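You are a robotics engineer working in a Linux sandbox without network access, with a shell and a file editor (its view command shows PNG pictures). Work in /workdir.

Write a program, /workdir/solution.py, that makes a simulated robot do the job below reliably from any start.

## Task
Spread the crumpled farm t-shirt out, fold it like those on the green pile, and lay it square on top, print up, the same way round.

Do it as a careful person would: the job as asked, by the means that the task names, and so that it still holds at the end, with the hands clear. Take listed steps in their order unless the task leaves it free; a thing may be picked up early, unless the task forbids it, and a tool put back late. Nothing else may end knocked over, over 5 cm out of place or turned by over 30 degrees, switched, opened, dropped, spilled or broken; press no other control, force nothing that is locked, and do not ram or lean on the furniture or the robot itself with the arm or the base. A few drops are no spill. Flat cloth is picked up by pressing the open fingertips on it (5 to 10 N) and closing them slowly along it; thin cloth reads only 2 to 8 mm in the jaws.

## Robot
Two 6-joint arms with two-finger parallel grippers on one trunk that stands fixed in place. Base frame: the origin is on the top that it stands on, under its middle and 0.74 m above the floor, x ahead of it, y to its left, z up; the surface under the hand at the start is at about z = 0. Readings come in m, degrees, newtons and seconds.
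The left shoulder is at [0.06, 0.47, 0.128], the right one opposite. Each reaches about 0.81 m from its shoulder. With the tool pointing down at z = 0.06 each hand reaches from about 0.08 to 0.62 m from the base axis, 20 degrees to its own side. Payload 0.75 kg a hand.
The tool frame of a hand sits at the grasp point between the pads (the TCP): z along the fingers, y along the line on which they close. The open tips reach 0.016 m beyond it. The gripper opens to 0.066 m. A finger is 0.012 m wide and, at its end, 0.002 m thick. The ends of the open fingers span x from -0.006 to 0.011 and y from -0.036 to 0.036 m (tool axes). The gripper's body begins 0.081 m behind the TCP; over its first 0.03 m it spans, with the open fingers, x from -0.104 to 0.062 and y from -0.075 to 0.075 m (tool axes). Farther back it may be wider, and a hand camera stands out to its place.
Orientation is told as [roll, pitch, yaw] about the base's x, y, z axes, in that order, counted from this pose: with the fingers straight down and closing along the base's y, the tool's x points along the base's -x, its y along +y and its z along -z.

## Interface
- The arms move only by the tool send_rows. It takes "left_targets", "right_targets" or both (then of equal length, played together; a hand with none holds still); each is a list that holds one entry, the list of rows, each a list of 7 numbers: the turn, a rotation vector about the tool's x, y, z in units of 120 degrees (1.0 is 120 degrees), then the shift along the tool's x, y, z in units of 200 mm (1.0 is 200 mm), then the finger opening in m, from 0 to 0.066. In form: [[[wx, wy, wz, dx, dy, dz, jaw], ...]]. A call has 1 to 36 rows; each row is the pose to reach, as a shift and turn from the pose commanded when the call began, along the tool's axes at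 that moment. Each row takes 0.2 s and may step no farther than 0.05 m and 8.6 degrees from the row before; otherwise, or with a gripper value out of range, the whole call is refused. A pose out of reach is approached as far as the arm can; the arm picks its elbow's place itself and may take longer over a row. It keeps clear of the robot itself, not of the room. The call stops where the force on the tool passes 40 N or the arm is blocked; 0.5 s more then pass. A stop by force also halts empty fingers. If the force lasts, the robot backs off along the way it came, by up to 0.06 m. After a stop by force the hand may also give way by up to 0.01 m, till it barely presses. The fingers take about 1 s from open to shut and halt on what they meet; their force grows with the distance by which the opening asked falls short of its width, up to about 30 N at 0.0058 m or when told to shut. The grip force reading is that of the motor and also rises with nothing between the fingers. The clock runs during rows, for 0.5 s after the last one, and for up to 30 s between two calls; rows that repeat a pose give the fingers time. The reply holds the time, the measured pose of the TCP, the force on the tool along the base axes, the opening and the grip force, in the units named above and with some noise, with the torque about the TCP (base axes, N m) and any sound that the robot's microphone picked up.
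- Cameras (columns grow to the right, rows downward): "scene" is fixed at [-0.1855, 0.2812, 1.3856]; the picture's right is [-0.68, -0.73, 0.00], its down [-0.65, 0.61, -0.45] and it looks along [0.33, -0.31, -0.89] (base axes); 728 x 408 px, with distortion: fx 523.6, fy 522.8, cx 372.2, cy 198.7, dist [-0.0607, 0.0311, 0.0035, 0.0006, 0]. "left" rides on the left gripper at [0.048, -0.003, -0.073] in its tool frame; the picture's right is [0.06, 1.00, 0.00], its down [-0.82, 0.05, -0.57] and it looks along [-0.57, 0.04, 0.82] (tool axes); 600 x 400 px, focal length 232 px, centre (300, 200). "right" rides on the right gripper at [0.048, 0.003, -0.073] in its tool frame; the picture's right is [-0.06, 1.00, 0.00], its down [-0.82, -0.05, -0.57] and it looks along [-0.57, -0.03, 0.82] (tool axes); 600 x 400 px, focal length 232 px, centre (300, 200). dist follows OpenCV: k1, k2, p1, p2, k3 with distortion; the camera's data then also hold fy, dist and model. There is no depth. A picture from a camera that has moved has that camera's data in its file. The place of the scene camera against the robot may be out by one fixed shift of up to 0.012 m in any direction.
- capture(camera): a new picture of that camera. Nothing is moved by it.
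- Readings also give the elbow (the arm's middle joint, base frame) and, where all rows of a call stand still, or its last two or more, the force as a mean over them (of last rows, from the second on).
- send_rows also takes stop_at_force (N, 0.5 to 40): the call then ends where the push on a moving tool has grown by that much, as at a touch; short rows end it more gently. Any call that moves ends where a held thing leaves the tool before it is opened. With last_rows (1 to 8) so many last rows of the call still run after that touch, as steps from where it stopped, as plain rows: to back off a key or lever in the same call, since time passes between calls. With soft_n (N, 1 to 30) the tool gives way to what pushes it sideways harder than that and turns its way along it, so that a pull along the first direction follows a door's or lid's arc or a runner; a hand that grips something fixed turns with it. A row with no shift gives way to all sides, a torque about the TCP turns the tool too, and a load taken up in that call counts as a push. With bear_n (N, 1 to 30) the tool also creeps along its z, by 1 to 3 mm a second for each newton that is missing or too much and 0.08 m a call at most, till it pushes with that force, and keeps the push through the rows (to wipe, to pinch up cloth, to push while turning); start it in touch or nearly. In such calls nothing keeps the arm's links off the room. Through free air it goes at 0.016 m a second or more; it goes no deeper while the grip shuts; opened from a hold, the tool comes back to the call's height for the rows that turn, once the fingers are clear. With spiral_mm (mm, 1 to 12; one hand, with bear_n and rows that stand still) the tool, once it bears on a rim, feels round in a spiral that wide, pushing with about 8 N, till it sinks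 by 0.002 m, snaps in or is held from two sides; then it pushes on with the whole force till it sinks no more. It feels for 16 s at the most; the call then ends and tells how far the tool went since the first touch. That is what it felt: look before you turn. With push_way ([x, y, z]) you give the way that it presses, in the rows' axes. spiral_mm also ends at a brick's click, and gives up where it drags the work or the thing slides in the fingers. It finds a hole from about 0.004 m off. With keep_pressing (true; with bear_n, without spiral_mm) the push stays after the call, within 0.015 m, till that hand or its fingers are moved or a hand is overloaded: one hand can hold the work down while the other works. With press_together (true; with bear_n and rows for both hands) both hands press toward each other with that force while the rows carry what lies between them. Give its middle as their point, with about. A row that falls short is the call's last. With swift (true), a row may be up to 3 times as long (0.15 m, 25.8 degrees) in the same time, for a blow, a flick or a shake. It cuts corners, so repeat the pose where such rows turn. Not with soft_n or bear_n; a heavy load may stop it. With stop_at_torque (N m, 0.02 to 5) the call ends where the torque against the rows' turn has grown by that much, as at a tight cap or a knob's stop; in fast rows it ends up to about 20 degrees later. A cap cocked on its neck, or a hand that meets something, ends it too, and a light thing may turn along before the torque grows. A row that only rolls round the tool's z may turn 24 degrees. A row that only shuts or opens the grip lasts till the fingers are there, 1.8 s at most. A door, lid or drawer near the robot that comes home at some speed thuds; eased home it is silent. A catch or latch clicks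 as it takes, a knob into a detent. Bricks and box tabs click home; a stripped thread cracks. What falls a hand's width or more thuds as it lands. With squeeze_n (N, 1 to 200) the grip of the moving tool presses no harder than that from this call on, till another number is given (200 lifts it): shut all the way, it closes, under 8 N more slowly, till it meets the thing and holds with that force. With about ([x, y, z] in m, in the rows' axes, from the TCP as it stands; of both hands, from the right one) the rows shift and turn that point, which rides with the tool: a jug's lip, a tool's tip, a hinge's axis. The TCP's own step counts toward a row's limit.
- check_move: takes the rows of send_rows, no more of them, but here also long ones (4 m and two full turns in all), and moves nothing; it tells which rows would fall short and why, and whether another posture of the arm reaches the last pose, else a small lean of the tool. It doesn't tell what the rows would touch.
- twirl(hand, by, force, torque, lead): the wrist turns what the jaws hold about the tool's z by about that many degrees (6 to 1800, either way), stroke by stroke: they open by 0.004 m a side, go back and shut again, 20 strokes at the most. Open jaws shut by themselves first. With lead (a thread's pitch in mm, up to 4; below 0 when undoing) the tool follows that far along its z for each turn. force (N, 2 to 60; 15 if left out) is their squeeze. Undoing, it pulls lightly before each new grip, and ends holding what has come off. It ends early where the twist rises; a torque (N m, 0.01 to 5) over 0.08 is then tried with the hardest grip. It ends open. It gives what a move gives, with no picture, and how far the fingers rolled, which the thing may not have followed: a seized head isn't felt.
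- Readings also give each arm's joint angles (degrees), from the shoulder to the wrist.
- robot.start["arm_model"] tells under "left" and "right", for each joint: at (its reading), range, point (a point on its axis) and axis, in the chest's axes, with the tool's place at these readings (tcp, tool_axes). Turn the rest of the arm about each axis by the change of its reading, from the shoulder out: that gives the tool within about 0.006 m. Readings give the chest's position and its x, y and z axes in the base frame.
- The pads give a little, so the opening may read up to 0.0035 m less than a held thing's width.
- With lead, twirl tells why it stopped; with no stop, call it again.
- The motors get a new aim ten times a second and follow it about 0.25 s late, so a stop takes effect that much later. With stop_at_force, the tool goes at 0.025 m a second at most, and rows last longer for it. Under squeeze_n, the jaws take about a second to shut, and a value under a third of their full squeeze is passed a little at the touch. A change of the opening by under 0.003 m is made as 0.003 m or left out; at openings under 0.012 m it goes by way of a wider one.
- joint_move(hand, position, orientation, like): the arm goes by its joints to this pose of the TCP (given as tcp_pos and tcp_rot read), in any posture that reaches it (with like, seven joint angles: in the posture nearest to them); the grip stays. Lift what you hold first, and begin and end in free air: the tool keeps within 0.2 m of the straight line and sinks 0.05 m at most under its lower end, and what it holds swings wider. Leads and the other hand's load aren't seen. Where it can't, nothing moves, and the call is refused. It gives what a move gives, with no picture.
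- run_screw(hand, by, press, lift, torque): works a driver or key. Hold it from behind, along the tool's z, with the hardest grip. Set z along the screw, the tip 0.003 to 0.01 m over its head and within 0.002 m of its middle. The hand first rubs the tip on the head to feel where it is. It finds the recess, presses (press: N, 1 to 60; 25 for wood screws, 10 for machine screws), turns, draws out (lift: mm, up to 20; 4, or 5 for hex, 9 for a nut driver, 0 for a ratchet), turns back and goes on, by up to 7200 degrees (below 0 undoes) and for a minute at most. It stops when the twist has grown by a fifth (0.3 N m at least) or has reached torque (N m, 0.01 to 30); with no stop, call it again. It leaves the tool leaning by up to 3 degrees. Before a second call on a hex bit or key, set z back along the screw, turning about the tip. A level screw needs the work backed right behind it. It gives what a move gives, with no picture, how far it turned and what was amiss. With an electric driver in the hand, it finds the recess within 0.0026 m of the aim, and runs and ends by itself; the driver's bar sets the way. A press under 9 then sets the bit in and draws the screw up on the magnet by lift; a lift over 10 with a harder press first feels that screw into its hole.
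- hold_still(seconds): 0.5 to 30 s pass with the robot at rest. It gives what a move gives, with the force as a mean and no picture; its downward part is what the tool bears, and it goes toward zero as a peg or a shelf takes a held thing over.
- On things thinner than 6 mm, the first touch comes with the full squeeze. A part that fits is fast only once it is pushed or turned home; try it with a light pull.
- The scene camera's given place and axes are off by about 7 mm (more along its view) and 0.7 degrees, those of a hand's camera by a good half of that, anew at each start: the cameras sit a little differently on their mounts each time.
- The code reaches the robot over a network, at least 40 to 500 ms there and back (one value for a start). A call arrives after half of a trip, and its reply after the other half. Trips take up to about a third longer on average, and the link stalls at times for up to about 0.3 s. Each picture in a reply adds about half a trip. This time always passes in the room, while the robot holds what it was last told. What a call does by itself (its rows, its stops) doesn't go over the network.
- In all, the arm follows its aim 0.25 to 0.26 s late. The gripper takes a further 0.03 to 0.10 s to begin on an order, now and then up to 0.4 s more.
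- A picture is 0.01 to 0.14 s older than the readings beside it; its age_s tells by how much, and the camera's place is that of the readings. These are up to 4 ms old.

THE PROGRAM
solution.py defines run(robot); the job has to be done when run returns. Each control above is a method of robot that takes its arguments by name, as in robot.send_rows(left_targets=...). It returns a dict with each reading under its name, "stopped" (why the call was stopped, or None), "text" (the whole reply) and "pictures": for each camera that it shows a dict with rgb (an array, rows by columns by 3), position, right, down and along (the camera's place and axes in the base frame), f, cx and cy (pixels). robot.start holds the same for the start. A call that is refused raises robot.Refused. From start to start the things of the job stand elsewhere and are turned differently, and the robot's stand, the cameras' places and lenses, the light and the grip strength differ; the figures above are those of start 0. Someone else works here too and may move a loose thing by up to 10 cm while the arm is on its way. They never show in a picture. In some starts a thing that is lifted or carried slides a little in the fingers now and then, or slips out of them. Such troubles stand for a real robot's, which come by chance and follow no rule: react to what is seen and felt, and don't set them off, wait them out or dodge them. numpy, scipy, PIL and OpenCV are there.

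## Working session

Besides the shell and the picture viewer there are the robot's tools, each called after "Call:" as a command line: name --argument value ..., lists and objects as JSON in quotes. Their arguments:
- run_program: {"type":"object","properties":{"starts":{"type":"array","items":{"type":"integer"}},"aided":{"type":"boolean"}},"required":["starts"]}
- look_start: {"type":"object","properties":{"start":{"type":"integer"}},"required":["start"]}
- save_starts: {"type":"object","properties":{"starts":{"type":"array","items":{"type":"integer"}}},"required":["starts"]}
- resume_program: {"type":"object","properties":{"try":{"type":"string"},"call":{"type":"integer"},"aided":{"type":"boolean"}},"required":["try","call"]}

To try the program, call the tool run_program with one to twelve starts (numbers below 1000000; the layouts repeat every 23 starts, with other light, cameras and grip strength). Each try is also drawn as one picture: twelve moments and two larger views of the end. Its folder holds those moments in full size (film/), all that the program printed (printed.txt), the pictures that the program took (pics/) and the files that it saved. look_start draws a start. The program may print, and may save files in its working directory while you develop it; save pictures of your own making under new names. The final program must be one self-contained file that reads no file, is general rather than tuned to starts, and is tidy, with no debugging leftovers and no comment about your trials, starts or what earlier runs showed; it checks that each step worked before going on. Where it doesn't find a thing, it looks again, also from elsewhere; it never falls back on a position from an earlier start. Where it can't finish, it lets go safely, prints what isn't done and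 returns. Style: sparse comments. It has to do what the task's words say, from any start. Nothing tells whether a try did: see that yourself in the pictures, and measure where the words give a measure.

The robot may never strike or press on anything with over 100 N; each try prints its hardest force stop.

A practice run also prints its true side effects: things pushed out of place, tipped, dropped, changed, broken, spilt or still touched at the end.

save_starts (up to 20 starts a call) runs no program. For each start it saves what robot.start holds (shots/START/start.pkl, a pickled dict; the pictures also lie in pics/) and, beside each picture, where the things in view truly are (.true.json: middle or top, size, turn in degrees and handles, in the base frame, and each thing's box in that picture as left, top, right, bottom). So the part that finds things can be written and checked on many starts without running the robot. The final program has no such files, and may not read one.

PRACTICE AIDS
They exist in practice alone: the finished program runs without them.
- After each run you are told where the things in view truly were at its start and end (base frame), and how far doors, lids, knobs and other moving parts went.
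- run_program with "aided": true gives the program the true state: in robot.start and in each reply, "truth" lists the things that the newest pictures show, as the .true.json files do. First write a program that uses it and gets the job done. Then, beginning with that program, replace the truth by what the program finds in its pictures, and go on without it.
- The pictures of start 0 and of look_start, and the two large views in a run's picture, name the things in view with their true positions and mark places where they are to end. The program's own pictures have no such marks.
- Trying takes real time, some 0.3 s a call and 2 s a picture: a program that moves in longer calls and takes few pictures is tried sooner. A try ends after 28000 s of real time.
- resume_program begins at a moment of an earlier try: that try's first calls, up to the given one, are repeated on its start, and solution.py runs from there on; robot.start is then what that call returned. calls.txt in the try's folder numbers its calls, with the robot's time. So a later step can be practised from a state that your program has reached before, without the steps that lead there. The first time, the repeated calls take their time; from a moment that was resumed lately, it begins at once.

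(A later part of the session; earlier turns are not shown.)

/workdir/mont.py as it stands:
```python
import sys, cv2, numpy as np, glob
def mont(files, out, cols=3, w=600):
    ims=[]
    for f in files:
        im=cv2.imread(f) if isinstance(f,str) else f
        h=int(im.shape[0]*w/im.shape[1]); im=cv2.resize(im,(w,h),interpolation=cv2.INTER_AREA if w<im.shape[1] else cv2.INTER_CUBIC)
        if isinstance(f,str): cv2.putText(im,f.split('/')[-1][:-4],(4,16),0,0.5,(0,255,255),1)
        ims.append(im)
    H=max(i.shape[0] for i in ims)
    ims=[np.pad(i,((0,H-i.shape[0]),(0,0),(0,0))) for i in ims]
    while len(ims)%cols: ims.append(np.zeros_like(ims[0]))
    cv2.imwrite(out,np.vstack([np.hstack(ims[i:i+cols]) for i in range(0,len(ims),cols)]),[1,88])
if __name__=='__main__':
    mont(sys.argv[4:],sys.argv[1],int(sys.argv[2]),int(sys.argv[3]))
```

```bash
cd /workdir; cat dev/a_base.py
```

```text
"""Spread a crumpled t-shirt, fold it like those on the pile and lay it on top."""
import cv2
import numpy as np
from scipy import ndimage, optimize
from scipy.spatial.transform import Rotation

HANDS = ("left", "right")
SHOULDER = {"left": np.array([0.06, 0.47, 0.128]), "right": np.array([0.06, -0.47, 0.128])}
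UPPER_ARM, FOREARM, HAND_LENGTH = 0.3057, 0.3, 0.2
WRIST_REACH = 0.58
OPEN = 0.066
UP = np.array([0.0, 0.0, 1.0])
FINGERS_DOWN = np.diag([-1.0, 1.0, -1.0])
# The gripper as balls: x, y, z in the tool frame, radius.
GRIPPER = np.array([
    [0, 0.025, 0.005, 0.011], [0, -0.025, 0.005, 0.011], [0, 0.03, -0.045, 0.025], [0, -0.03, -0.045, 0.025],
    [0, 0.05, -0.1, 0.033], [0, -0.05, -0.1, 0.033], [-0.1, 0, -0.118, 0.04], [-0.05, 0, -0.125, 0.03],
    [0.048, 0, -0.088, 0.02], [0, 0, -0.15, 0.042], [0, 0, -0.2, 0.042]])


class Trouble(Exception):
    """A step did not work."""


def unit(v):
    v = np.asarray(v, float)
    return v / max(np.linalg.norm(v), 1e-9)


def heading(v):
    return np.degrees(np.arctan2(v[1], v[0]))


def direction(degrees):
    return np.array([np.cos(np.radians(degrees)), np.sin(np.radians(degrees))])


def wrap(degrees, period=360.0):
    return (degrees + period / 2) % period - period / 2


def at(xy, z):
    return np.array([xy[0], xy[1], z], float)


def tilt(lean, toward):
    x, y = direction(toward)
    return Rotation.from_rotvec(np.radians(lean) * np.array([y, -x, 0.0])).as_matrix()


def tool(yaw, lean=0.0, toward=None):
    """Fingers closing across `yaw`, their tips leaning to `toward` (by default along `yaw`)."""
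    spin = Rotation.from_euler("z", yaw, degrees=True).as_matrix()
    return tilt(lean, yaw if toward is None else toward) @ spin @ FINGERS_DOWN


def outward(hand, p):
    return heading(np.asarray(p[:2]) - SHOULDER[hand][:2])


def within_reach(hand, p, R):
    """R, leaning outward as far as it takes to bring the wrist within reach."""
    def excess(lean):
        z = tilt(lean, outward(hand, p)) @ R[:, 2]
        return np.linalg.norm(p - HAND_LENGTH * z - SHOULDER[hand]) - WRIST_REACH
    if excess(0) <= 0:
        return R
    for lean in range(10, 130, 10):
        if excess(lean) <= 0:
            return tilt(optimize.brentq(excess, lean - 10, lean, xtol=0.05), outward(hand, p)) @ R
    raise Trouble(f"{np.round(p, 3)} is out of the {hand} arm's reach")


def arm_shape(hand, p, R):
    """Balls that cover gripper and forearm, and the room left in the joints (m, roughly)."""
    wrist = p - HAND_LENGTH * R[:, 2]
    d = wrist - SHOULDER[hand]
    span = np.linalg.norm(d)
    rise = np.arctan2(d[2], np.hypot(d[0], d[1]))
    rise += np.arccos(np.clip((span ** 2 + UPPER_ARM ** 2 - FOREARM ** 2) / (2 * span * UPPER_ARM), -1, 1))
    elbow = SHOULDER[hand] + UPPER_ARM * at(np.cos(rise) * unit(d[:2]), np.sin(rise))
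    bend = np.degrees(np.arccos(np.clip(unit(wrist - elbow) @ R[:, 2], -1, 1)))
    room = min(WRIST_REACH + 0.02 - span, span - 0.14, np.hypot(d[0], d[1]) - 0.1, (124 - bend) * 0.003)
    centres = np.vstack([p + GRIPPER[:, :3] @ R.T, np.linspace(wrist, elbow, 7)[1:]])
    return centres, np.r_[GRIPPER[:, 3], [0.035] * 6], room


def clearance(hand, p, R, wall, other=None):
    """Least gap to joint limits, wall, shelf, table, pole, the arms' feet and the other arm."""
    c, r, room = arm_shape(hand, p, R)
    shelf = np.maximum([wall - 0.105, -0.55, 0.29] - c, c - [wall, 0.2, 0.46]).clip(0)
    gaps = [room, (wall - c[:, 0] - r).min(), (np.linalg.norm(shelf, axis=1) - r).min(),
            (c[4:, 2] - r[4:]).min(), (np.hypot(c[:, 0], c[:, 1]) - r - 0.03).min()]
    for s in SHOULDER.values():
        foot = np.hypot((np.hypot(*(c[:, :2] - s[:2]).T) - 0.075).clip(0), (c[:, 2] - 0.15).clip(0))
        gaps.append((foot - r).min())
    if other is not None:
        c2, r2, _ = arm_shape(HANDS[hand == "left"], *other)
        gaps.append((np.linalg.norm(c[:, None] - c2, axis=2) - r[:, None] - r2).min())
    return min(gaps)


class Arms:
    """Moves both hands along paths given in the base frame."""

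    def __init__(self, robot):
        self.robot = robot
        self.now = robot.start
        self.jaw = {h: OPEN if self.width(h) > 0.02 else 0.0 for h in HANDS}
        self.aim = {h: self.pose(h) for h in HANDS}

    def pose(self, hand):
        turn = Rotation.from_euler("xyz", self.now[hand + "_tcp_rot"], degrees=True).as_matrix()
        return np.array(self.now[hand + "_tcp_pos"], float), turn @ FINGERS_DOWN

    def width(self, hand):
        return self.now[hand + "_grip_width"]

    def place(self, hand):
        return self.aim[hand][0].copy()

    def _between(self, hand, a, b, t):
        turn = Rotation.from_matrix(a[1].T @ b[1]).as_rotvec()
        p = a[0] + t * (b[0] - a[0])
        return p, within_reach(hand, p, a[1] @ Rotation.from_rotvec(t * turn).as_matrix()), a[2] + t * (b[2] - a[2])

    def _rows(self, start, goal, step, turn, least):
        fine = np.linspace(0, 1, 13)
        cost = np.zeros(len(fine) - 1)
        for h in start:
            poses = [start[h]] + [self._between(h, start[h], goal[h], t) for t in fine[1:]]
            for i, (a, b) in enumerate(zip(poses, poses[1:])):
                angle = np.degrees(np.arccos(np.clip((np.trace(a[1].T @ b[1]) - 1) / 2, -1, 1)))
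                cost[i] = max(cost[i], np.linalg.norm(b[0] - a[0]) / step, angle / turn, 1e-6)
        total = np.r_[0, np.cumsum(cost)]
        n = max(least, int(np.ceil(total[-1] - 1e-3)))
        while True:
            ts = np.interp(np.arange(1, n + 1) / n * total[-1], total, fine)
            rows = {h: [self._between(h, start[h], goal[h], t) for t in ts] for h in start}
            if all(np.trace(a[1].T @ b[1]) > 1 + 2 * np.cos(np.radians(turn * 1.07))
                   and np.linalg.norm(a[0] - b[0]) < step * 1.1
                   for h in rows for a, b in zip([start[h]] + rows[h], rows[h])):
                return rows
            n += 1

    def go(self, *legs, step=0.045, **options):
        """Each leg maps a hand to (place, orientation, opening); what is None or left out stays."""
        hands = [h for h in HANDS if any(h in leg for leg in legs)]
        state = {h: (*self.aim[h], self.jaw[h]) for h in hands}
        path = {h: [] for h in hands}
        for leg in legs:
            goal = {h: [old if new is None else np.asarray(new, float)
                        for old, new in zip(state[h], tuple(leg.get(h, ())) + (None,) * 3)] for h in hands}
            rows = self._rows(state, goal, leg.get("step", step), 24 if options.get("swift") else 8, leg.get("rows", 1))
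            for h in hands:
                path[h] += rows[h]
                state[h] = rows[h][-1]
        total = len(path[hands[0]])
        size = int(np.ceil(total / np.ceil(total / 36)))
        for i in range(0, total, size):
            self._send({h: path[h][i:i + size] for h in hands}, options)

    def _send(self, path, options):
        targets = {}
        for h, rows in path.items():
            p0, R0 = self.aim[h]
            targets[h + "_targets"] = [[[*map(float, Rotation.from_matrix(R0.T @ R).as_rotvec() / np.radians(120)),
                                         *map(float, R0.T @ (p - p0) / 0.2), float(np.clip(jaw, 0, OPEN))]
                                        for p, R, jaw in rows]]
        self.now = self.robot.send_rows(**targets, **options)
        short = self.now["stopped"]
        for h, rows in path.items():
            self.aim[h], self.jaw[h] = rows[-1][:2], float(rows[-1][2])
            if "bear_n" in options:
                self.aim[h] = (at(self.aim[h][0], self.pose(h)[0][2]), self.aim[h][1])
            elif np.linalg.norm(self.pose(h)[0] - self.aim[h][0]) > 0.045:
                short = short or f"the {h} hand fell short"
        if short:
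            for h in path:
                self.aim[h] = self.pose(h)
            raise Trouble(str(short))

    def picture(self, camera):
        return self.robot.capture(camera=camera)["pictures"][camera]


# The table seen from above: row 0 is farthest ahead, column 0 farthest left.
CELL = 0.002
FAR, LEFT = 0.7, 0.68
MAP_SHAPE = (400, 640)


def to_cell(xy):
    xy = np.asarray(xy, float)
    return np.stack([(LEFT - xy[..., 1]) / CELL, (FAR - xy[..., 0]) / CELL], -1)


def to_table(cell):
    cell = np.asarray(cell, float)
    return np.stack([FAR - cell[..., 1] * CELL, LEFT - cell[..., 0] * CELL], -1)


GRID = to_table(np.stack(np.meshgrid(np.arange(MAP_SHAPE[1]), np.arange(MAP_SHAPE[0])), -1))


def project(pic, points):
    d = np.asarray(points, float) - pic["position"]
    depth = np.maximum(d @ pic["along"], 1e-4)
    x, y = d @ pic["right"] / depth, d @ pic["down"] / depth
    if "dist" in pic:
        k1, k2, p1, p2, k3 = pic["dist"]
        r = np.minimum(x * x + y * y, 2.0)
        g = 1 + r * (k1 + r * (k2 + r * k3))
        x, y = x * g + 2 * p1 * x * y + p2 * (r + 2 * x * x), y * g + p1 * (r + 2 * y * y) + 2 * p2 * x * y
    return np.stack([pic["f"] * x + pic["cx"], pic.get("fy", pic["f"]) * y + pic["cy"]], -1)


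def from_above(pic, z=0.004):
    """The picture as a map of the plane at height z, and where the map is covered by it."""
    uv = project(pic, np.dstack([GRID, np.full(MAP_SHAPE, z)])).clip(-9, 9999).astype(np.float32)
    rows, columns = pic["rgb"].shape[:2]
    seen = (uv >= 1).all(-1) & (uv[..., 0] < columns - 2) & (uv[..., 1] < rows - 2)
    return cv2.remap(pic["rgb"].astype(np.float32), uv[..., 0], uv[..., 1], cv2.INTER_LINEAR), seen


def disc(radius):
    n = 2 * int(round(radius / CELL)) + 1
    return cv2.getStructuringElement(cv2.MORPH_ELLIPSE, (n, n))


def grown(mask, radius):
    return (cv2.dilate if radius > 0 else cv2.erode)(mask.astype(np.uint8), disc(abs(radius))) > 0


def outline(mask, spacing=0.002):
    """The longest contour, evenly sampled, anticlockwise seen from above."""
    big = cv2.resize(cv2.GaussianBlur(mask.astype(np.float32), (0, 0), 0.8), None, fx=2, fy=2) > 0.45
    ring = max(cv2.findContours(big.astype(np.uint8), cv2.RETR_EXTERNAL, cv2.CHAIN_APPROX_NONE)[0], key=len)
    ring = ndimage.gaussian_filter1d(to_table(ring[:, 0] / 2 - 0.25), 1.5, axis=0, mode="wrap")
    return resampled(ring, spacing)


def resampled(ring, spacing):
    if np.sum(ring[:, 0] * np.roll(ring[:, 1], -1) - ring[:, 1] * np.roll(ring[:, 0], -1)) < 0:
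        ring = ring[::-1]
    ring = np.vstack([ring, ring[:1]])
    s = np.r_[0, np.cumsum(np.linalg.norm(np.diff(ring, axis=0), axis=1))]
    even = np.arange(0, s[-1] - spacing / 2, spacing)
    return np.stack([np.interp(even, s, ring[:, k]) for k in range(2)], -1)


class View:
    """One picture mapped onto the table, with the cloth in it."""

    def __init__(self, pic, z=0.004, table=None):
        self.pic = pic
        rgb, self.seen = from_above(pic, z)
        if table is None:
            table = (GRID[..., 0] > -0.04) & (GRID[..., 0] < 0.62) & (abs(GRID[..., 1] - 0.03) < 0.58)
        self.seen &= table
        glare = rgb[..., 0] > 240
        bare = self.seen & ~glare & (rgb[..., 0] > 0.95 * rgb[..., 1]) & (rgb.sum(-1) > 200)
        tint = np.array([1.17, 1.0, 0.78])
        if bare.sum() > 300:
            tint = np.median(rgb[bare] / rgb[bare][:, 1:2].clip(1), axis=0)
        bare |= self.seen & glare
        self.rgb = rgb / tint / (np.median(rgb[bare][:, 1]) if bare.any() else 180.0)
        r, g, b = np.moveaxis(cv2.GaussianBlur(self.rgb.astype(np.float32), (0, 0), 0.6), -1, 0)
        self.greenness = np.where(glare, 0, (g - r) / (g + r + 0.1))
        self.green = self.seen & (self.greenness > 0.1)
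        self.orange = self.seen & ((r - g) / (g + r + 0.1) > 0.13) & (r > 0.45)
        self.orange &= grown(self.green, 0.012)
        self.dark = ~self.green & ~self.orange & (g < 0.36)
        cloth = grown(grown(self.green | self.orange, 0.002), -0.002)
        self.cloth = ndimage.binary_fill_holes(cloth)

    def pieces(self, least=0.004):
        labels, n = ndimage.label(grown(grown(self.cloth, -0.002), 0.002))
        areas = ndimage.sum(labels > 0, labels, range(1, n + 1)) * CELL ** 2
        return [labels == i + 1 for i in np.argsort(-areas) if areas[i] > least]
```

```bash
cd /workdir; cat dev/b_hands.py; cat dev/dbg.py; cat dev/e4.py; cat dev/fake.py; cat util.py sheet.py
```

```text
def tips(mask, sharper=140, span=0.03):
    """Corners of a silhouette as (place, inward direction, angle)."""
    ring, n = outline(mask), int(span / 0.002)
    a, b = np.roll(ring, n, 0) - ring, np.roll(ring, -n, 0) - ring
    angle = np.degrees(np.arctan2(b[:, 0] * a[:, 1] - b[:, 1] * a[:, 0], (a * b).sum(1))) % 360
    found = np.where((angle == ndimage.minimum_filter1d(angle, 21, mode="wrap")) & (angle < sharper))[0]
    return [(ring[i], unit(unit(a[i]) + unit(b[i])), angle[i]) for i in found]


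def radial(hand, p, lean=0.0, twist=0.0):
    return tool(outward(hand, p) + twist, lean, outward(hand, p))


def other_hand(hand):
    return HANDS[hand == "left"]


def find_wall(pic):
    """How far ahead the bright table top ends."""
    rgb, seen = from_above(pic, 0.0)
    band = abs(GRID[0, :, 1] - 0.05) < 0.25
    light = np.log(rgb[:, band].sum(-1) + 20)
    drop = (light[4:] - light[:-4]) * (seen[4:, band] & seen[:-4, band])
    drop = np.percentile(ndimage.maximum_filter1d(drop, 3, axis=0), 35, axis=1)
    ahead = GRID[2:-2, 0, 0]
    return ahead[np.argmax(drop * (ahead > 0.45))]


class Worker:
    """Looks and pinches. Places are those of the scene camera's map; `shift` takes them to a hand's readings."""

    PARK = {"left": np.array([0.27, 0.53, 0.2]), "right": np.array([0.29, -0.43, 0.2])}

    def __init__(self, robot):
        self.arms = Arms(robot)
        self.shift = {h: np.zeros(2) for h in HANDS}
        self.shift_known = set()
        self.view = View(robot.start["pictures"]["scene"])
        self.wall = find_wall(robot.start["pictures"]["scene"])

    def look(self):
        self.view = View(self.arms.picture("scene"))
        return self.view

    def real(self, hand, xy, z):
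        return at(np.asarray(xy[:2]) + self.shift[hand], z)

    def room(self, hand, p, R, other=None):
        return clearance(hand, p, R, self.wall + self.shift[hand][0], other)

    def carry_pose(self, hand, p, lean=0.0, yaw=None):
        """(p, orientation): the one nearest to leaning outward by `lean` that leaves room."""
        out, best = outward(hand, p), (-np.inf, None)
        yaw = out if yaw is None else yaw
        for side in (0, -25, 25, -50, 50):
            for more in (0, 10, -10, 20, -20, 30, -30, 40, 50, 60, 70):
                score = -abs(more) - 0.5 * abs(side)
                if score > best[0]:
                    R = tool(yaw + side, lean + more, out + side)
                    score += 6000 * min(self.room(hand, p, R) - 0.02, 0)
                    best = max(best, (score, R), key=lambda b: b[0])
        return p, best[1]

    def pinch_pose(self, hand, xy, closing, slack, other=None):
        """The roomiest orientation whose fingers close along `closing`, give or take `slack` degrees."""
        p, best = self.real(hand, xy, 0.018), (-np.inf, None, None)
        for turn in np.linspace(-slack, slack, 2 * int(slack // 15) + 1):
            yaw = outward(hand, p) + wrap(closing + 90 + turn - outward(hand, p), 180)
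            for lean in range(-30, 50, 7):
                R = tool(yaw, lean)
                room = min(self.room(hand, p + dz * UP, R, other) for dz in (0, 0.05))
                score = 4000 * min(room, 0.022) - 0.4 * abs(lean) - 0.4 * abs(turn)
                if score > best[0]:
                    best = score, R, room
        return best[1:]

    def sight(self, hand, xy):
        """Matches the hand camera's silhouette round xy to the scene camera's, and so renews the hand's shift."""
        close = View(self.arms.picture(hand))
        guess = xy + self.shift[hand]
        reach = 22 if hand not in self.shift_known else 11
        weight = close.seen & ~grown(close.dark, 0.004)
        weight = weight * np.exp(-(np.linalg.norm(GRID - guess, axis=-1) / 0.06) ** 2)
        c, r = np.round(to_cell(guess)).astype(int)
        n = 50
        patch = np.pad(((close.cloth * 2.0 - 1) * weight).astype(np.float32), n)[r:r + 2 * n + 1, c:c + 2 * n + 1]
        c, r = np.round(to_cell(xy)).astype(int)
        scene = ((self.view.cloth * 2.0 - 1) * ~self.view.dark).astype(np.float32)
        m = n + reach
        match = cv2.matchTemplate(np.pad(scene, m)[r:r + 2 * m + 1, c:c + 2 * m + 1], patch, cv2.TM_CCORR)
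        match /= max(np.abs(patch).sum(), 1.0)
        steps = np.arange(-reach, reach + 1)
        cost = 0.03 * (steps[:, None] ** 2 + steps ** 2) / reach ** 2
        j, i = np.unravel_index((match - cost).argmax(), match.shape)
        share = (patch > 0) * patch
        good = match[j, i] > 0.75 and share.sum() > 25
        snap(close, "hand" + hand[0], [guess, guess + CELL * np.array([steps[j], steps[i]])], box=(guess[0] - 0.12, guess[0] + 0.12, guess[1] - 0.12, guess[1] + 0.12))  # DBG
        log("   sight", hand, np.round(self.shift[hand], 3), CELL * np.array([steps[j], steps[i]]), match[j, i].round(2), share.sum().round())  # DBG
        if good:
            self.shift[hand] = self.shift[hand] + CELL * np.array([steps[j], steps[i]])
            self.shift_known.add(hand)
            if other_hand(hand) not in self.shift_known:
                self.shift[other_hand(hand)] = self.shift[hand].copy()
        return good

    def pinch(self, grips, opening=0.045, force=6):
        """grips: {hand: (place, orientation)}. Returns the hands that caught cloth."""
        arms = self.arms
        arms.go({h: (self.real(h, xy, 0.13), R, opening) for h, (xy, R) in grips.items()},
                {h: (self.real(h, xy, 0.06), R) for h, (xy, R) in grips.items()})
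        for h, (xy, R) in grips.items():
            self.sight(h, xy)
        down = {}
        for h, (xy, R) in grips.items():
            lag = arms.pose(h)[0] - arms.place(h)
            goal = self.real(h, xy - 0.016 * R[:2, 2], 0.02) - at(lag[:2].clip(-0.01, 0.01), 0)
            down[h] = (goal, R)
        arms.go({h: (at(p, 0.05), R) for h, (p, R) in down.items()}, down)
        for h, (xy, R) in grips.items():
            arms.go({h: (), "rows": 4}, {h: (None, None, 0.0)}, bear_n=force, push_way=(R.T @ -UP).tolist())
        return [h for h in grips if arms.width(h) > 0.0004]

    def let_go(self, hands, opening=0.04):
        arms = self.arms
        arms.go({h: (None, None, opening) for h in hands},
                {h: (arms.place(h) - 0.03 * arms.aim[h][1][:, 2] + 0.02 * UP,) for h in hands})

    def park(self, hands=HANDS):
        via = {}
        for h in hands:
            p = self.arms.place(h)
            via[h] = self.carry_pose(h, np.array([min(p[0], self.wall - 0.22), p[1], max(p[2], 0.11)]), 15)
        self.arms.go(via, {h: (self.PARK[h], radial(h, self.PARK[h])) for h in hands})

import json, time, pickle
_T0 = time.time()
_LOG = open("log.txt", "w")
_N = [0]
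def log(*a):
    print(*a, file=_LOG, flush=True)

def _shirt(r):
    for t in r.get("truth", []) or []:
        if t["name"] == "green farm t-shirt":
            return t

class Spy:
    def __init__(self, robot):
        self.r = robot; self.start = robot.start; self.Refused = robot.Refused; self.n = 0; self.truth = _shirt(robot.start); self.recs = []
    def __getattr__(self, name):
        f = getattr(self.r, name)
        def call(**kw):
            r = f(**kw); self.n += 1
            if name == "capture":
                t = _shirt(r); self.truth = t or self.truth
                log(f"#{self.n} pic {kw['camera']} t={r.get('clock')}", (t["own_corners"], t["neck"], t["lies_open"], t["top_z"]) if t else "")
                self.recs.append(dict(n=self.n, cam=kw["camera"], truth=r.get("truth"), pos=[float(v) for v in r["pictures"][kw["camera"]]["position"]]))
                json.dump(self.recs, open("recs.json", "w"))
            elif name != "check_move":
                s = f"#{self.n} {name} t={r['clock']} wall={time.time()-_T0:.0f} stop={r['stopped']} {[k for k in kw if 'targets' not in k]}"
                for h in HANDS:
                    if h + "_targets" in kw or kw.get("hand") == h:
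                        s += f" | {h[0]} p={r[h+'_tcp_pos']} r={r[h+'_tcp_rot']} F={r[h+'_force']} w={r[h+'_grip_width']} g={r[h+'_grasp_force']}"
                odd = [l for l in r["text"].split("\n") if not l.startswith(("left", "right", "clock", "chest"))]
                log(s, odd or "")
            return r
        return call

def snap(view, name, pts=(), lines=(), box=(0.0, 0.66, -0.36, 0.58)):
    im = (view.rgb[..., ::-1] * 170).clip(0, 255).astype(np.uint8)
    im = cv2.resize(im, None, fx=2, fy=2, interpolation=cv2.INTER_CUBIC)
    cols = [(0, 0, 255), (255, 0, 0), (0, 255, 255), (255, 0, 255)]
    for i, l in enumerate(lines):
        cv2.polylines(im, [np.round(to_cell(l) * 2 + 0.5).astype(np.int32)], False, cols[i % 4], 1)
    for i, p in enumerate(pts):
        cv2.circle(im, tuple(np.round(to_cell(np.array(p)[:2]) * 2 + 0.5).astype(int).tolist()), 5, cols[i % 4], 2)
    (c0, r0), (c1, r1) = (to_cell([box[1], box[3]]) * 2).astype(int), (to_cell([box[0], box[2]]) * 2).astype(int)
    _N[0] += 1
    cv2.imwrite(f"s{_N[0]:02d}_{name}.jpg", im[r0:r1, c0:c1])

def shirt_mask(W):
    ms = [m for m in W.view.pieces() if np.linalg.norm(GRID[m].mean(0) - [0.17, -0.23]) > 0.07]
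    m = ms[0] & ~W.pile
    lab, n = ndimage.label(grown(grown(m, -0.003), 0.003))
    return lab == 1 + np.argmax(np.bincount(lab.ravel())[1:])

def mark(W, robot, name, extra=()):
    tr = robot.truth; m = shirt_mask(W)
    snap(W.view, name, [np.array(c[:2]) - W.off for c in tr["own_corners"]], [outline(m)] + [np.array([t[0], t[0] + 0.04 * t[1]]) for t in extra])

def reachable(W, h, t):
    p = t[0] + 0.013 * t[1]
    R, room = W.pinch_pose(h, p, heading(t[1]) + 90, 45)
    return (p, R) if room > 0.003 else None

def stretch_lay(W, robot, d):
    A = W.arms; c = 0.06
    def both(x, d, z, lean, **k):
        ps = {"left": np.array([x, c + d / 2, z]), "right": np.array([x, c - d / 2, z])}
        return dict({h: W.carry_pose(h, p, lean) for h, p in ps.items()}, **k)
    d = min(d, 0.5)
    A.go({h: (A.place(h) + 0.12 * UP,) for h in HANDS}, both(0.29, d, 0.45, 45), {"left": (), "rows": 2})
    ref = None
    for k in range(12):
        d += 0.025
        A.go(both(0.29, d, 0.45, 45))
        gap = A.pose("left")[0][1] - A.pose("right")[0][1]
        F = (A.now["right_force"][1] - A.now["left_force"][1]) / 2
        log(f"   STRETCH d={d:.3f} gap-d={gap-d:.4f} F={F:.1f} w={A.width('left')},{A.width('right')}")
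        if F > 6 or d > 0.57: break
    A.picture("left"); A.picture("scene")
    d -= 0.02
    z = 0.48 if d < 0.4 else 0.42
    x0 = 0.16 if d < 0.4 else 0.2
    A.go(both(x0, d, z, 35, step=0.03), {"left": (), "rows": 3}, both(x0 + 0.13, d, z - 0.08, 35), both(0.42, d, 0.19, 45), both(0.47, d, 0.1, 45), both(0.52, d, 0.035, 40))
    W.let_go(HANDS); W.park()

def run(robot):
    robot = Spy(robot)
    W = Worker(robot); A = W.arms
    rng = np.random.default_rng(int(abs(robot.start["left_tcp_pos"][0]) * 1e4))
    pm = [m for m in W.view.pieces() if GRID[m][:, 1].mean() < -0.1][0]
    W.pile = grown(pm, 0.006)
    W.off = np.array([t for t in robot.start["truth"] if t["name"].startswith("folded")][0]["centre"][:2]) - GRID[pm].mean(0) - [-0.003, -0.004]
    rounds = 0
    for k in range(7):
        try:
            m = shirt_mask(W); c = GRID[m].mean(0); T = tips(m)
            if m.sum() * CELL ** 2 < 0.04:
                T = [t for t in T if reachable(W, "left", t)]
                t = max(T, key=lambda t: np.linalg.norm(t[0] - c) - t[2] * 0.0005)
                mark(W, robot, "heap", [t])
                if not W.pinch({"left": reachable(W, "left", t)}): raise Trouble("missed")
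                p = A.place("left")
                P = [np.array(q) for q in ([0.32, 0.25, 0.4], [0.32, 0.0, 0.57], [0.32, 0.2, 0.42], [0.32, 0.42, 0.2], [0.32, 0.52, 0.05])]
                A.go({"left": (at(p, 0.12),)}, {"left": (P[0], radial("left", P[0], 30))}, {"left": (P[1], radial("left", P[1], 70))}, {"left": (), "rows": 5},
                     {"left": (P[2], radial("left", P[2], 40))}, {"left": (P[3], radial("left", P[3], 10))}, {"left": (P[4], radial("left", P[4]))})
                W.look(); m = shirt_mask(W)
                t = max(tips(m), key=lambda t: np.linalg.norm(t[0] - P[4][:2]))
                mark(W, robot, "line", [t])
                g = reachable(W, "right", t)
                if g is None or not W.pinch({"right": g}): raise Trouble("missed")
                d = np.linalg.norm(t[0] - P[4][:2]) - 0.02
            else:
                best = None
                G = {h: [reachable(W, h, t) for t in T] for h in HANDS}
                for i, a in enumerate(T):
                    for j, b in enumerate(T):
                        d = np.linalg.norm(a[0] - b[0])
                        if G["left"][i] and G["right"][j] and d > 0.2 and a[0][1] > b[0][1] - 0.05:
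                            u = unit(a[0] - b[0]); s = (GRID[m] - b[0]) @ [u[1], -u[0]]
                            side = min((s > 0).mean(), (s < 0).mean())
                            sc = -a[2] / 200 - b[2] / 200 - 3 * side - 1.5 * (a[0][0] + b[0][0]) + d
                            if best is None or sc > best[0]: best = sc, i, j, d
                if best is None: break
                _, i, j, d = best
                mark(W, robot, "laid", [T[i], T[j]])
                if rounds == 4: return
                if len(W.pinch({"left": G["left"][i], "right": G["right"][j]})) < 2: raise Trouble("missed")
                d -= 0.03
            stretch_lay(W, robot, d); rounds += 1
        except Trouble as e:
            log("trouble", e)
            W.let_go(HANDS); W.park()
        W.look()
    mark(W, robot, "laid")
# kinematic dry run: checks row limits and clearances, replays start pictures
import sys, os, pickle, numpy as np
sys.path.insert(0,'/workdir'); os.makedirs('/tmp/t',exist_ok=True); os.chdir('/tmp/t')
import solution as S
from scipy.spatial.transform import Rotation as Rot
class Fake:
    class Refused(Exception): pass
    def __init__(s,st,pics=None):
        import json
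        s.start=pickle.load(open(f'/workdir/shots/{st}/start.pkl','rb')); s.start['truth']=json.load(open(f'/workdir/shots/{st}/pics/000_scene.true.json'))['things']
        s.r=dict(s.start); s.pics=pics or []; s.cur=s.start['pictures']['scene']; s.wall=0.6+[t for t in s.start['truth'] if t['name'].startswith('folded')][0]['centre'][0]-0.153
        s.P={h:(np.array(s.r[h+'_tcp_pos']),Rot.from_euler('xyz',s.r[h+'_tcp_rot'],degrees=True).as_matrix()@S.FINGERS_DOWN) for h in S.HANDS}
    def capture(s,camera):
        if camera=='scene' and s.pics: s.cur=s.pics.pop(0)
        if camera=='scene': return {'pictures':{camera:s.cur}}
        p,R=s.P[camera]; import cv2
        pic=dict(position=p+R@[0.048,0,-0.073],right=R@[0,1.,0],down=R@[-0.82,0,-0.57],along=R@[-0.57,0,0.82],f=232.,cx=300.,cy=200.)
        u,v=np.meshgrid(np.arange(600),np.arange(400)); d=pic['along']+((u-300)/232)[...,None]*pic['right']+((v-200)/232)[...,None]*pic['down']
        P=pic['position']+d*((0.004-pic['position'][2])/np.minimum(d[...,2],-1e-3))[...,None]; uv=S.project(s.cur,P).clip(-9,9999).astype(np.float32)
        pic['rgb']=cv2.remap(s.cur['rgb'],uv[...,0],uv[...,1],1); return {'pictures':{camera:pic}}
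    def hold_still(s,seconds): return s.r
    def send_rows(s,**k):
        hs=[h for h in S.HANDS if h+'_targets' in k]; n=len(k[hs[0]+'_targets'][0]); assert n<=36
        P0=dict(s.P); worst=(9,); f=3 if k.get('swift') else 1; s.r=dict(s.r)
        for i in range(n):
            for h in hs:
                row=np.array(k[h+'_targets'][0][i]); p=P0[h][0]+P0[h][1]@row[3:6]*0.2; R=P0[h][1]@Rot.from_rotvec(row[:3]*np.radians(120)).as_matrix()
                assert np.linalg.norm(p-s.P[h][0])<=0.05*f and np.degrees(Rot.from_matrix(s.P[h][1].T@R).magnitude())<=8.6*f,(i,h)
                s.P[h]=(p,R); s.r[h+'_grip_width']=max(row[6],0.002)
            for h in hs: worst=min(worst,(round(S.clearance(h,*s.P[h],s.wall,s.P[S.HANDS[h=='left']]),3),h,i,s.P[h][0].round(2).tolist()))
        for h in hs:
            s.r[h+'_tcp_pos']=s.P[h][0].round(4).tolist(); s.r[h+'_tcp_rot']=Rot.from_matrix(s.P[h][1]@S.FINGERS_DOWN).as_euler('xyz',degrees=True).round(1).tolist()
        s.r['clock']=round(s.r['clock']+0.2*n+0.8,1)
        if worst[0]<0.004: print('t',s.r['clock'],'rows',n,'tight',worst)
        return s.r
import pickle, json, numpy as np, cv2
def project(p, P):
    P=np.asarray(P,float); d=P-np.asarray(p['position'])
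    z=d@np.asarray(p['along']); x=d@np.asarray(p['right'])/z; y=d@np.asarray(p['down'])/z
    if 'dist' in p:
        k1,k2,p1,p2,k3=p['dist']; r=x*x+y*y; g=1+k1*r+k2*r*r+k3*r**3
        x,y=x*g+2*p1*x*y+p2*(r+2*x*x), y*g+p1*(r+2*y*y)+2*p2*x*y
    return np.stack([p['f']*x+p['cx'],p.get('fy',p['f'])*y+p['cy']],-1)
def top(p,z=0,x0=-0.15,x1=0.7,y0=-0.7,y1=0.7,res=0.001,grid=True):
    xs=np.arange(x1,x0,-res); ys=np.arange(y1,y0,-res)
    X,Y=np.meshgrid(xs,ys,indexing='ij')
    uv=project(p,np.stack([X,Y,np.full_like(X,z)],-1)).astype(np.float32)
    im=cv2.remap(p['rgb'][:,:,::-1].copy(),uv[...,0],uv[...,1],cv2.INTER_CUBIC)
    if grid:
        for x in np.arange(np.ceil(x0*10)/10,x1,0.1):
            r=int((x1-x)/res); im[min(r,len(im)-1),::4]=(255,0,0); cv2.putText(im,f'{x:.1f}',(0,r),0,0.45,(0,255,255),1)
        for y in np.arange(np.ceil(y0*10)/10,y1,0.1):
            c=int((y1-y)/res); im[::4,min(c,im.shape[1]-1)]=(255,0,0); cv2.putText(im,f'{y:.1f}',(c,12),0,0.45,(0,255,255),1)
    return im
def load(png):
    p=json.load(open(png[:-4]+'.json')); p={k:(np.array(v) if isinstance(v,list) else v) for k,v in p.items()}
    p['rgb']=cv2.imread(png)[:,:,::-1].copy(); return p
import sys, glob, cv2, numpy as np, re
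from mont import mont
# sheet.py out cols width crop(r0,r1,c0,c1 or -) files...
out,cols,w,crop=sys.argv[1:5]; ims=[]
for f in sys.argv[5:]:
    im=cv2.imread(f)
    if im is None: im=np.zeros((660,940,3),np.uint8)
    if crop!='-':
        r0,r1,c0,c1=map(int,crop.split(',')); im=im[r0:r1,c0:c1]
    h=int(im.shape[0]*int(w)/im.shape[1]); im=cv2.resize(im,(int(w),h),interpolation=cv2.INTER_AREA)
    m=re.search(r'start(\d+)',f); cv2.putText(im,(m.group(1) if m else '')+' '+f.split('/')[-1][:-4],(3,14),0,0.5,(0,0,160),1); ims.append(im)
mont(ims,out,int(cols),int(w))
```

View /workdir/start0/pics/000_scene.png

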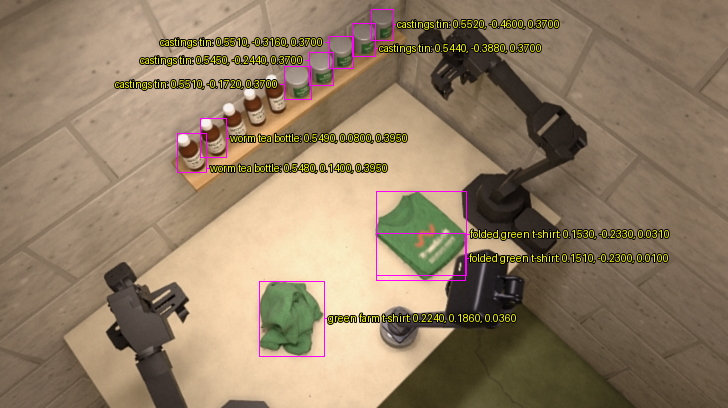

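```bash
cd /workdir; ls runs runs/007 runs/007/*0 | head -80; ls *.png *.jpg /tmp/*.png /tmp/*.jpg 2>/dev/null | head -30
```

```text
runs:
003_start1
004_start0
005_start1
005_start2
005_start3
006_start0
006_start1
006_start12
006_start13
006_start15
006_start17
006_start2
006_start3
006_start4
006_start5
006_start6
006_start8
007_start0
007_start1
007_start12
007_start13
007_start15
007_start17
007_start2
007_start3
007_start4
007_start5
007_start6
007_start8ls: cannot access 'runs/007': No such file or directory
ls: cannot access 'runs/007/*0': No such file or directory
```

```bash
cd /workdir; ls runs/007_start0 runs/007_start0/pics runs/007_start13; python3 sheet.py /tmp/a.jpg 3 620 - runs/007_start0/s*laid.jpg runs/007_start13/s*laid.jpg; ls /tmp/a.jpg
```

```text
runs/007_start0:
calls.txt
film
film.png
log.txt
pics
printed.txt
recs.json
s01_heap.jpg
s02_handl.jpg
s03_line.jpg
s04_handr.jpg
s05_laid.jpg
s06_handl.jpg
s07_handr.jpg
s08_laid.jpg
s09_handl.jpg
s10_handr.jpg
s11_laid.jpg
s12_handl.jpg
s13_handr.jpg
s14_laid.jpg
s15_handl.jpg
s16_handr.jpg
s17_laid.jpg
s18_handl.jpg
s19_handr.jpg
s20_laid.jpg
solution.py

runs/007_start0/pics:
000_left.json
000_left.png
000_right.json
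000_right.png
000_scene.json
000_scene.png
002_left.json
002_left.png
010_scene.json
010_scene.png
012_right.json
012_right.png
025_left.json
025_left.png
026_scene.json
026_scene.png
031_scene.json
031_scene.png
033_left.json
033_left.png
034_right.json
034_right.png
053_left.json
053_left.png
054_scene.json
054_scene.png
059_scene.json
059_scene.png
061_left.json
061_left.png
062_right.json
062_right.png
074_left.json
074_left.png
075_scene.json
075_scene.png
080_scene.json
080_scene.png
082_left.json
082_left.png
083_right.json
083_right.png
091_left.json
091_left.png
092_scene.json
092_scene.png
097_scene.json
097_scene.png
099_left.json
099_left.png
100_right.json
100_right.png
108_left.json
108_left.png
109_scene.json
109_scene.png
114_scene.json
114_scene.png
116_left.json
116_left.png
117_right.json
117_right.png
127_left.json
127_left.png
128_scene.json
128_scene.png
132_scene.json
132_scene.png

runs/007_start13:
calls.txt
film
film.png
log.txt
pics
printed.txt
recs.json
s01_heap.jpg
s02_handl.jpg
s03_line.jpg
s04_handr.jpg
s05_laid.jpg
s06_handl.jpg
s07_handr.jpg
s08_laid.jpg
s09_handl.jpg
s10_handr.jpg
s11_laid.jpg
s12_handl.jpg
s13_handr.jpg
s14_laid.jpg
solution.py
/tmp/a.jpg
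```

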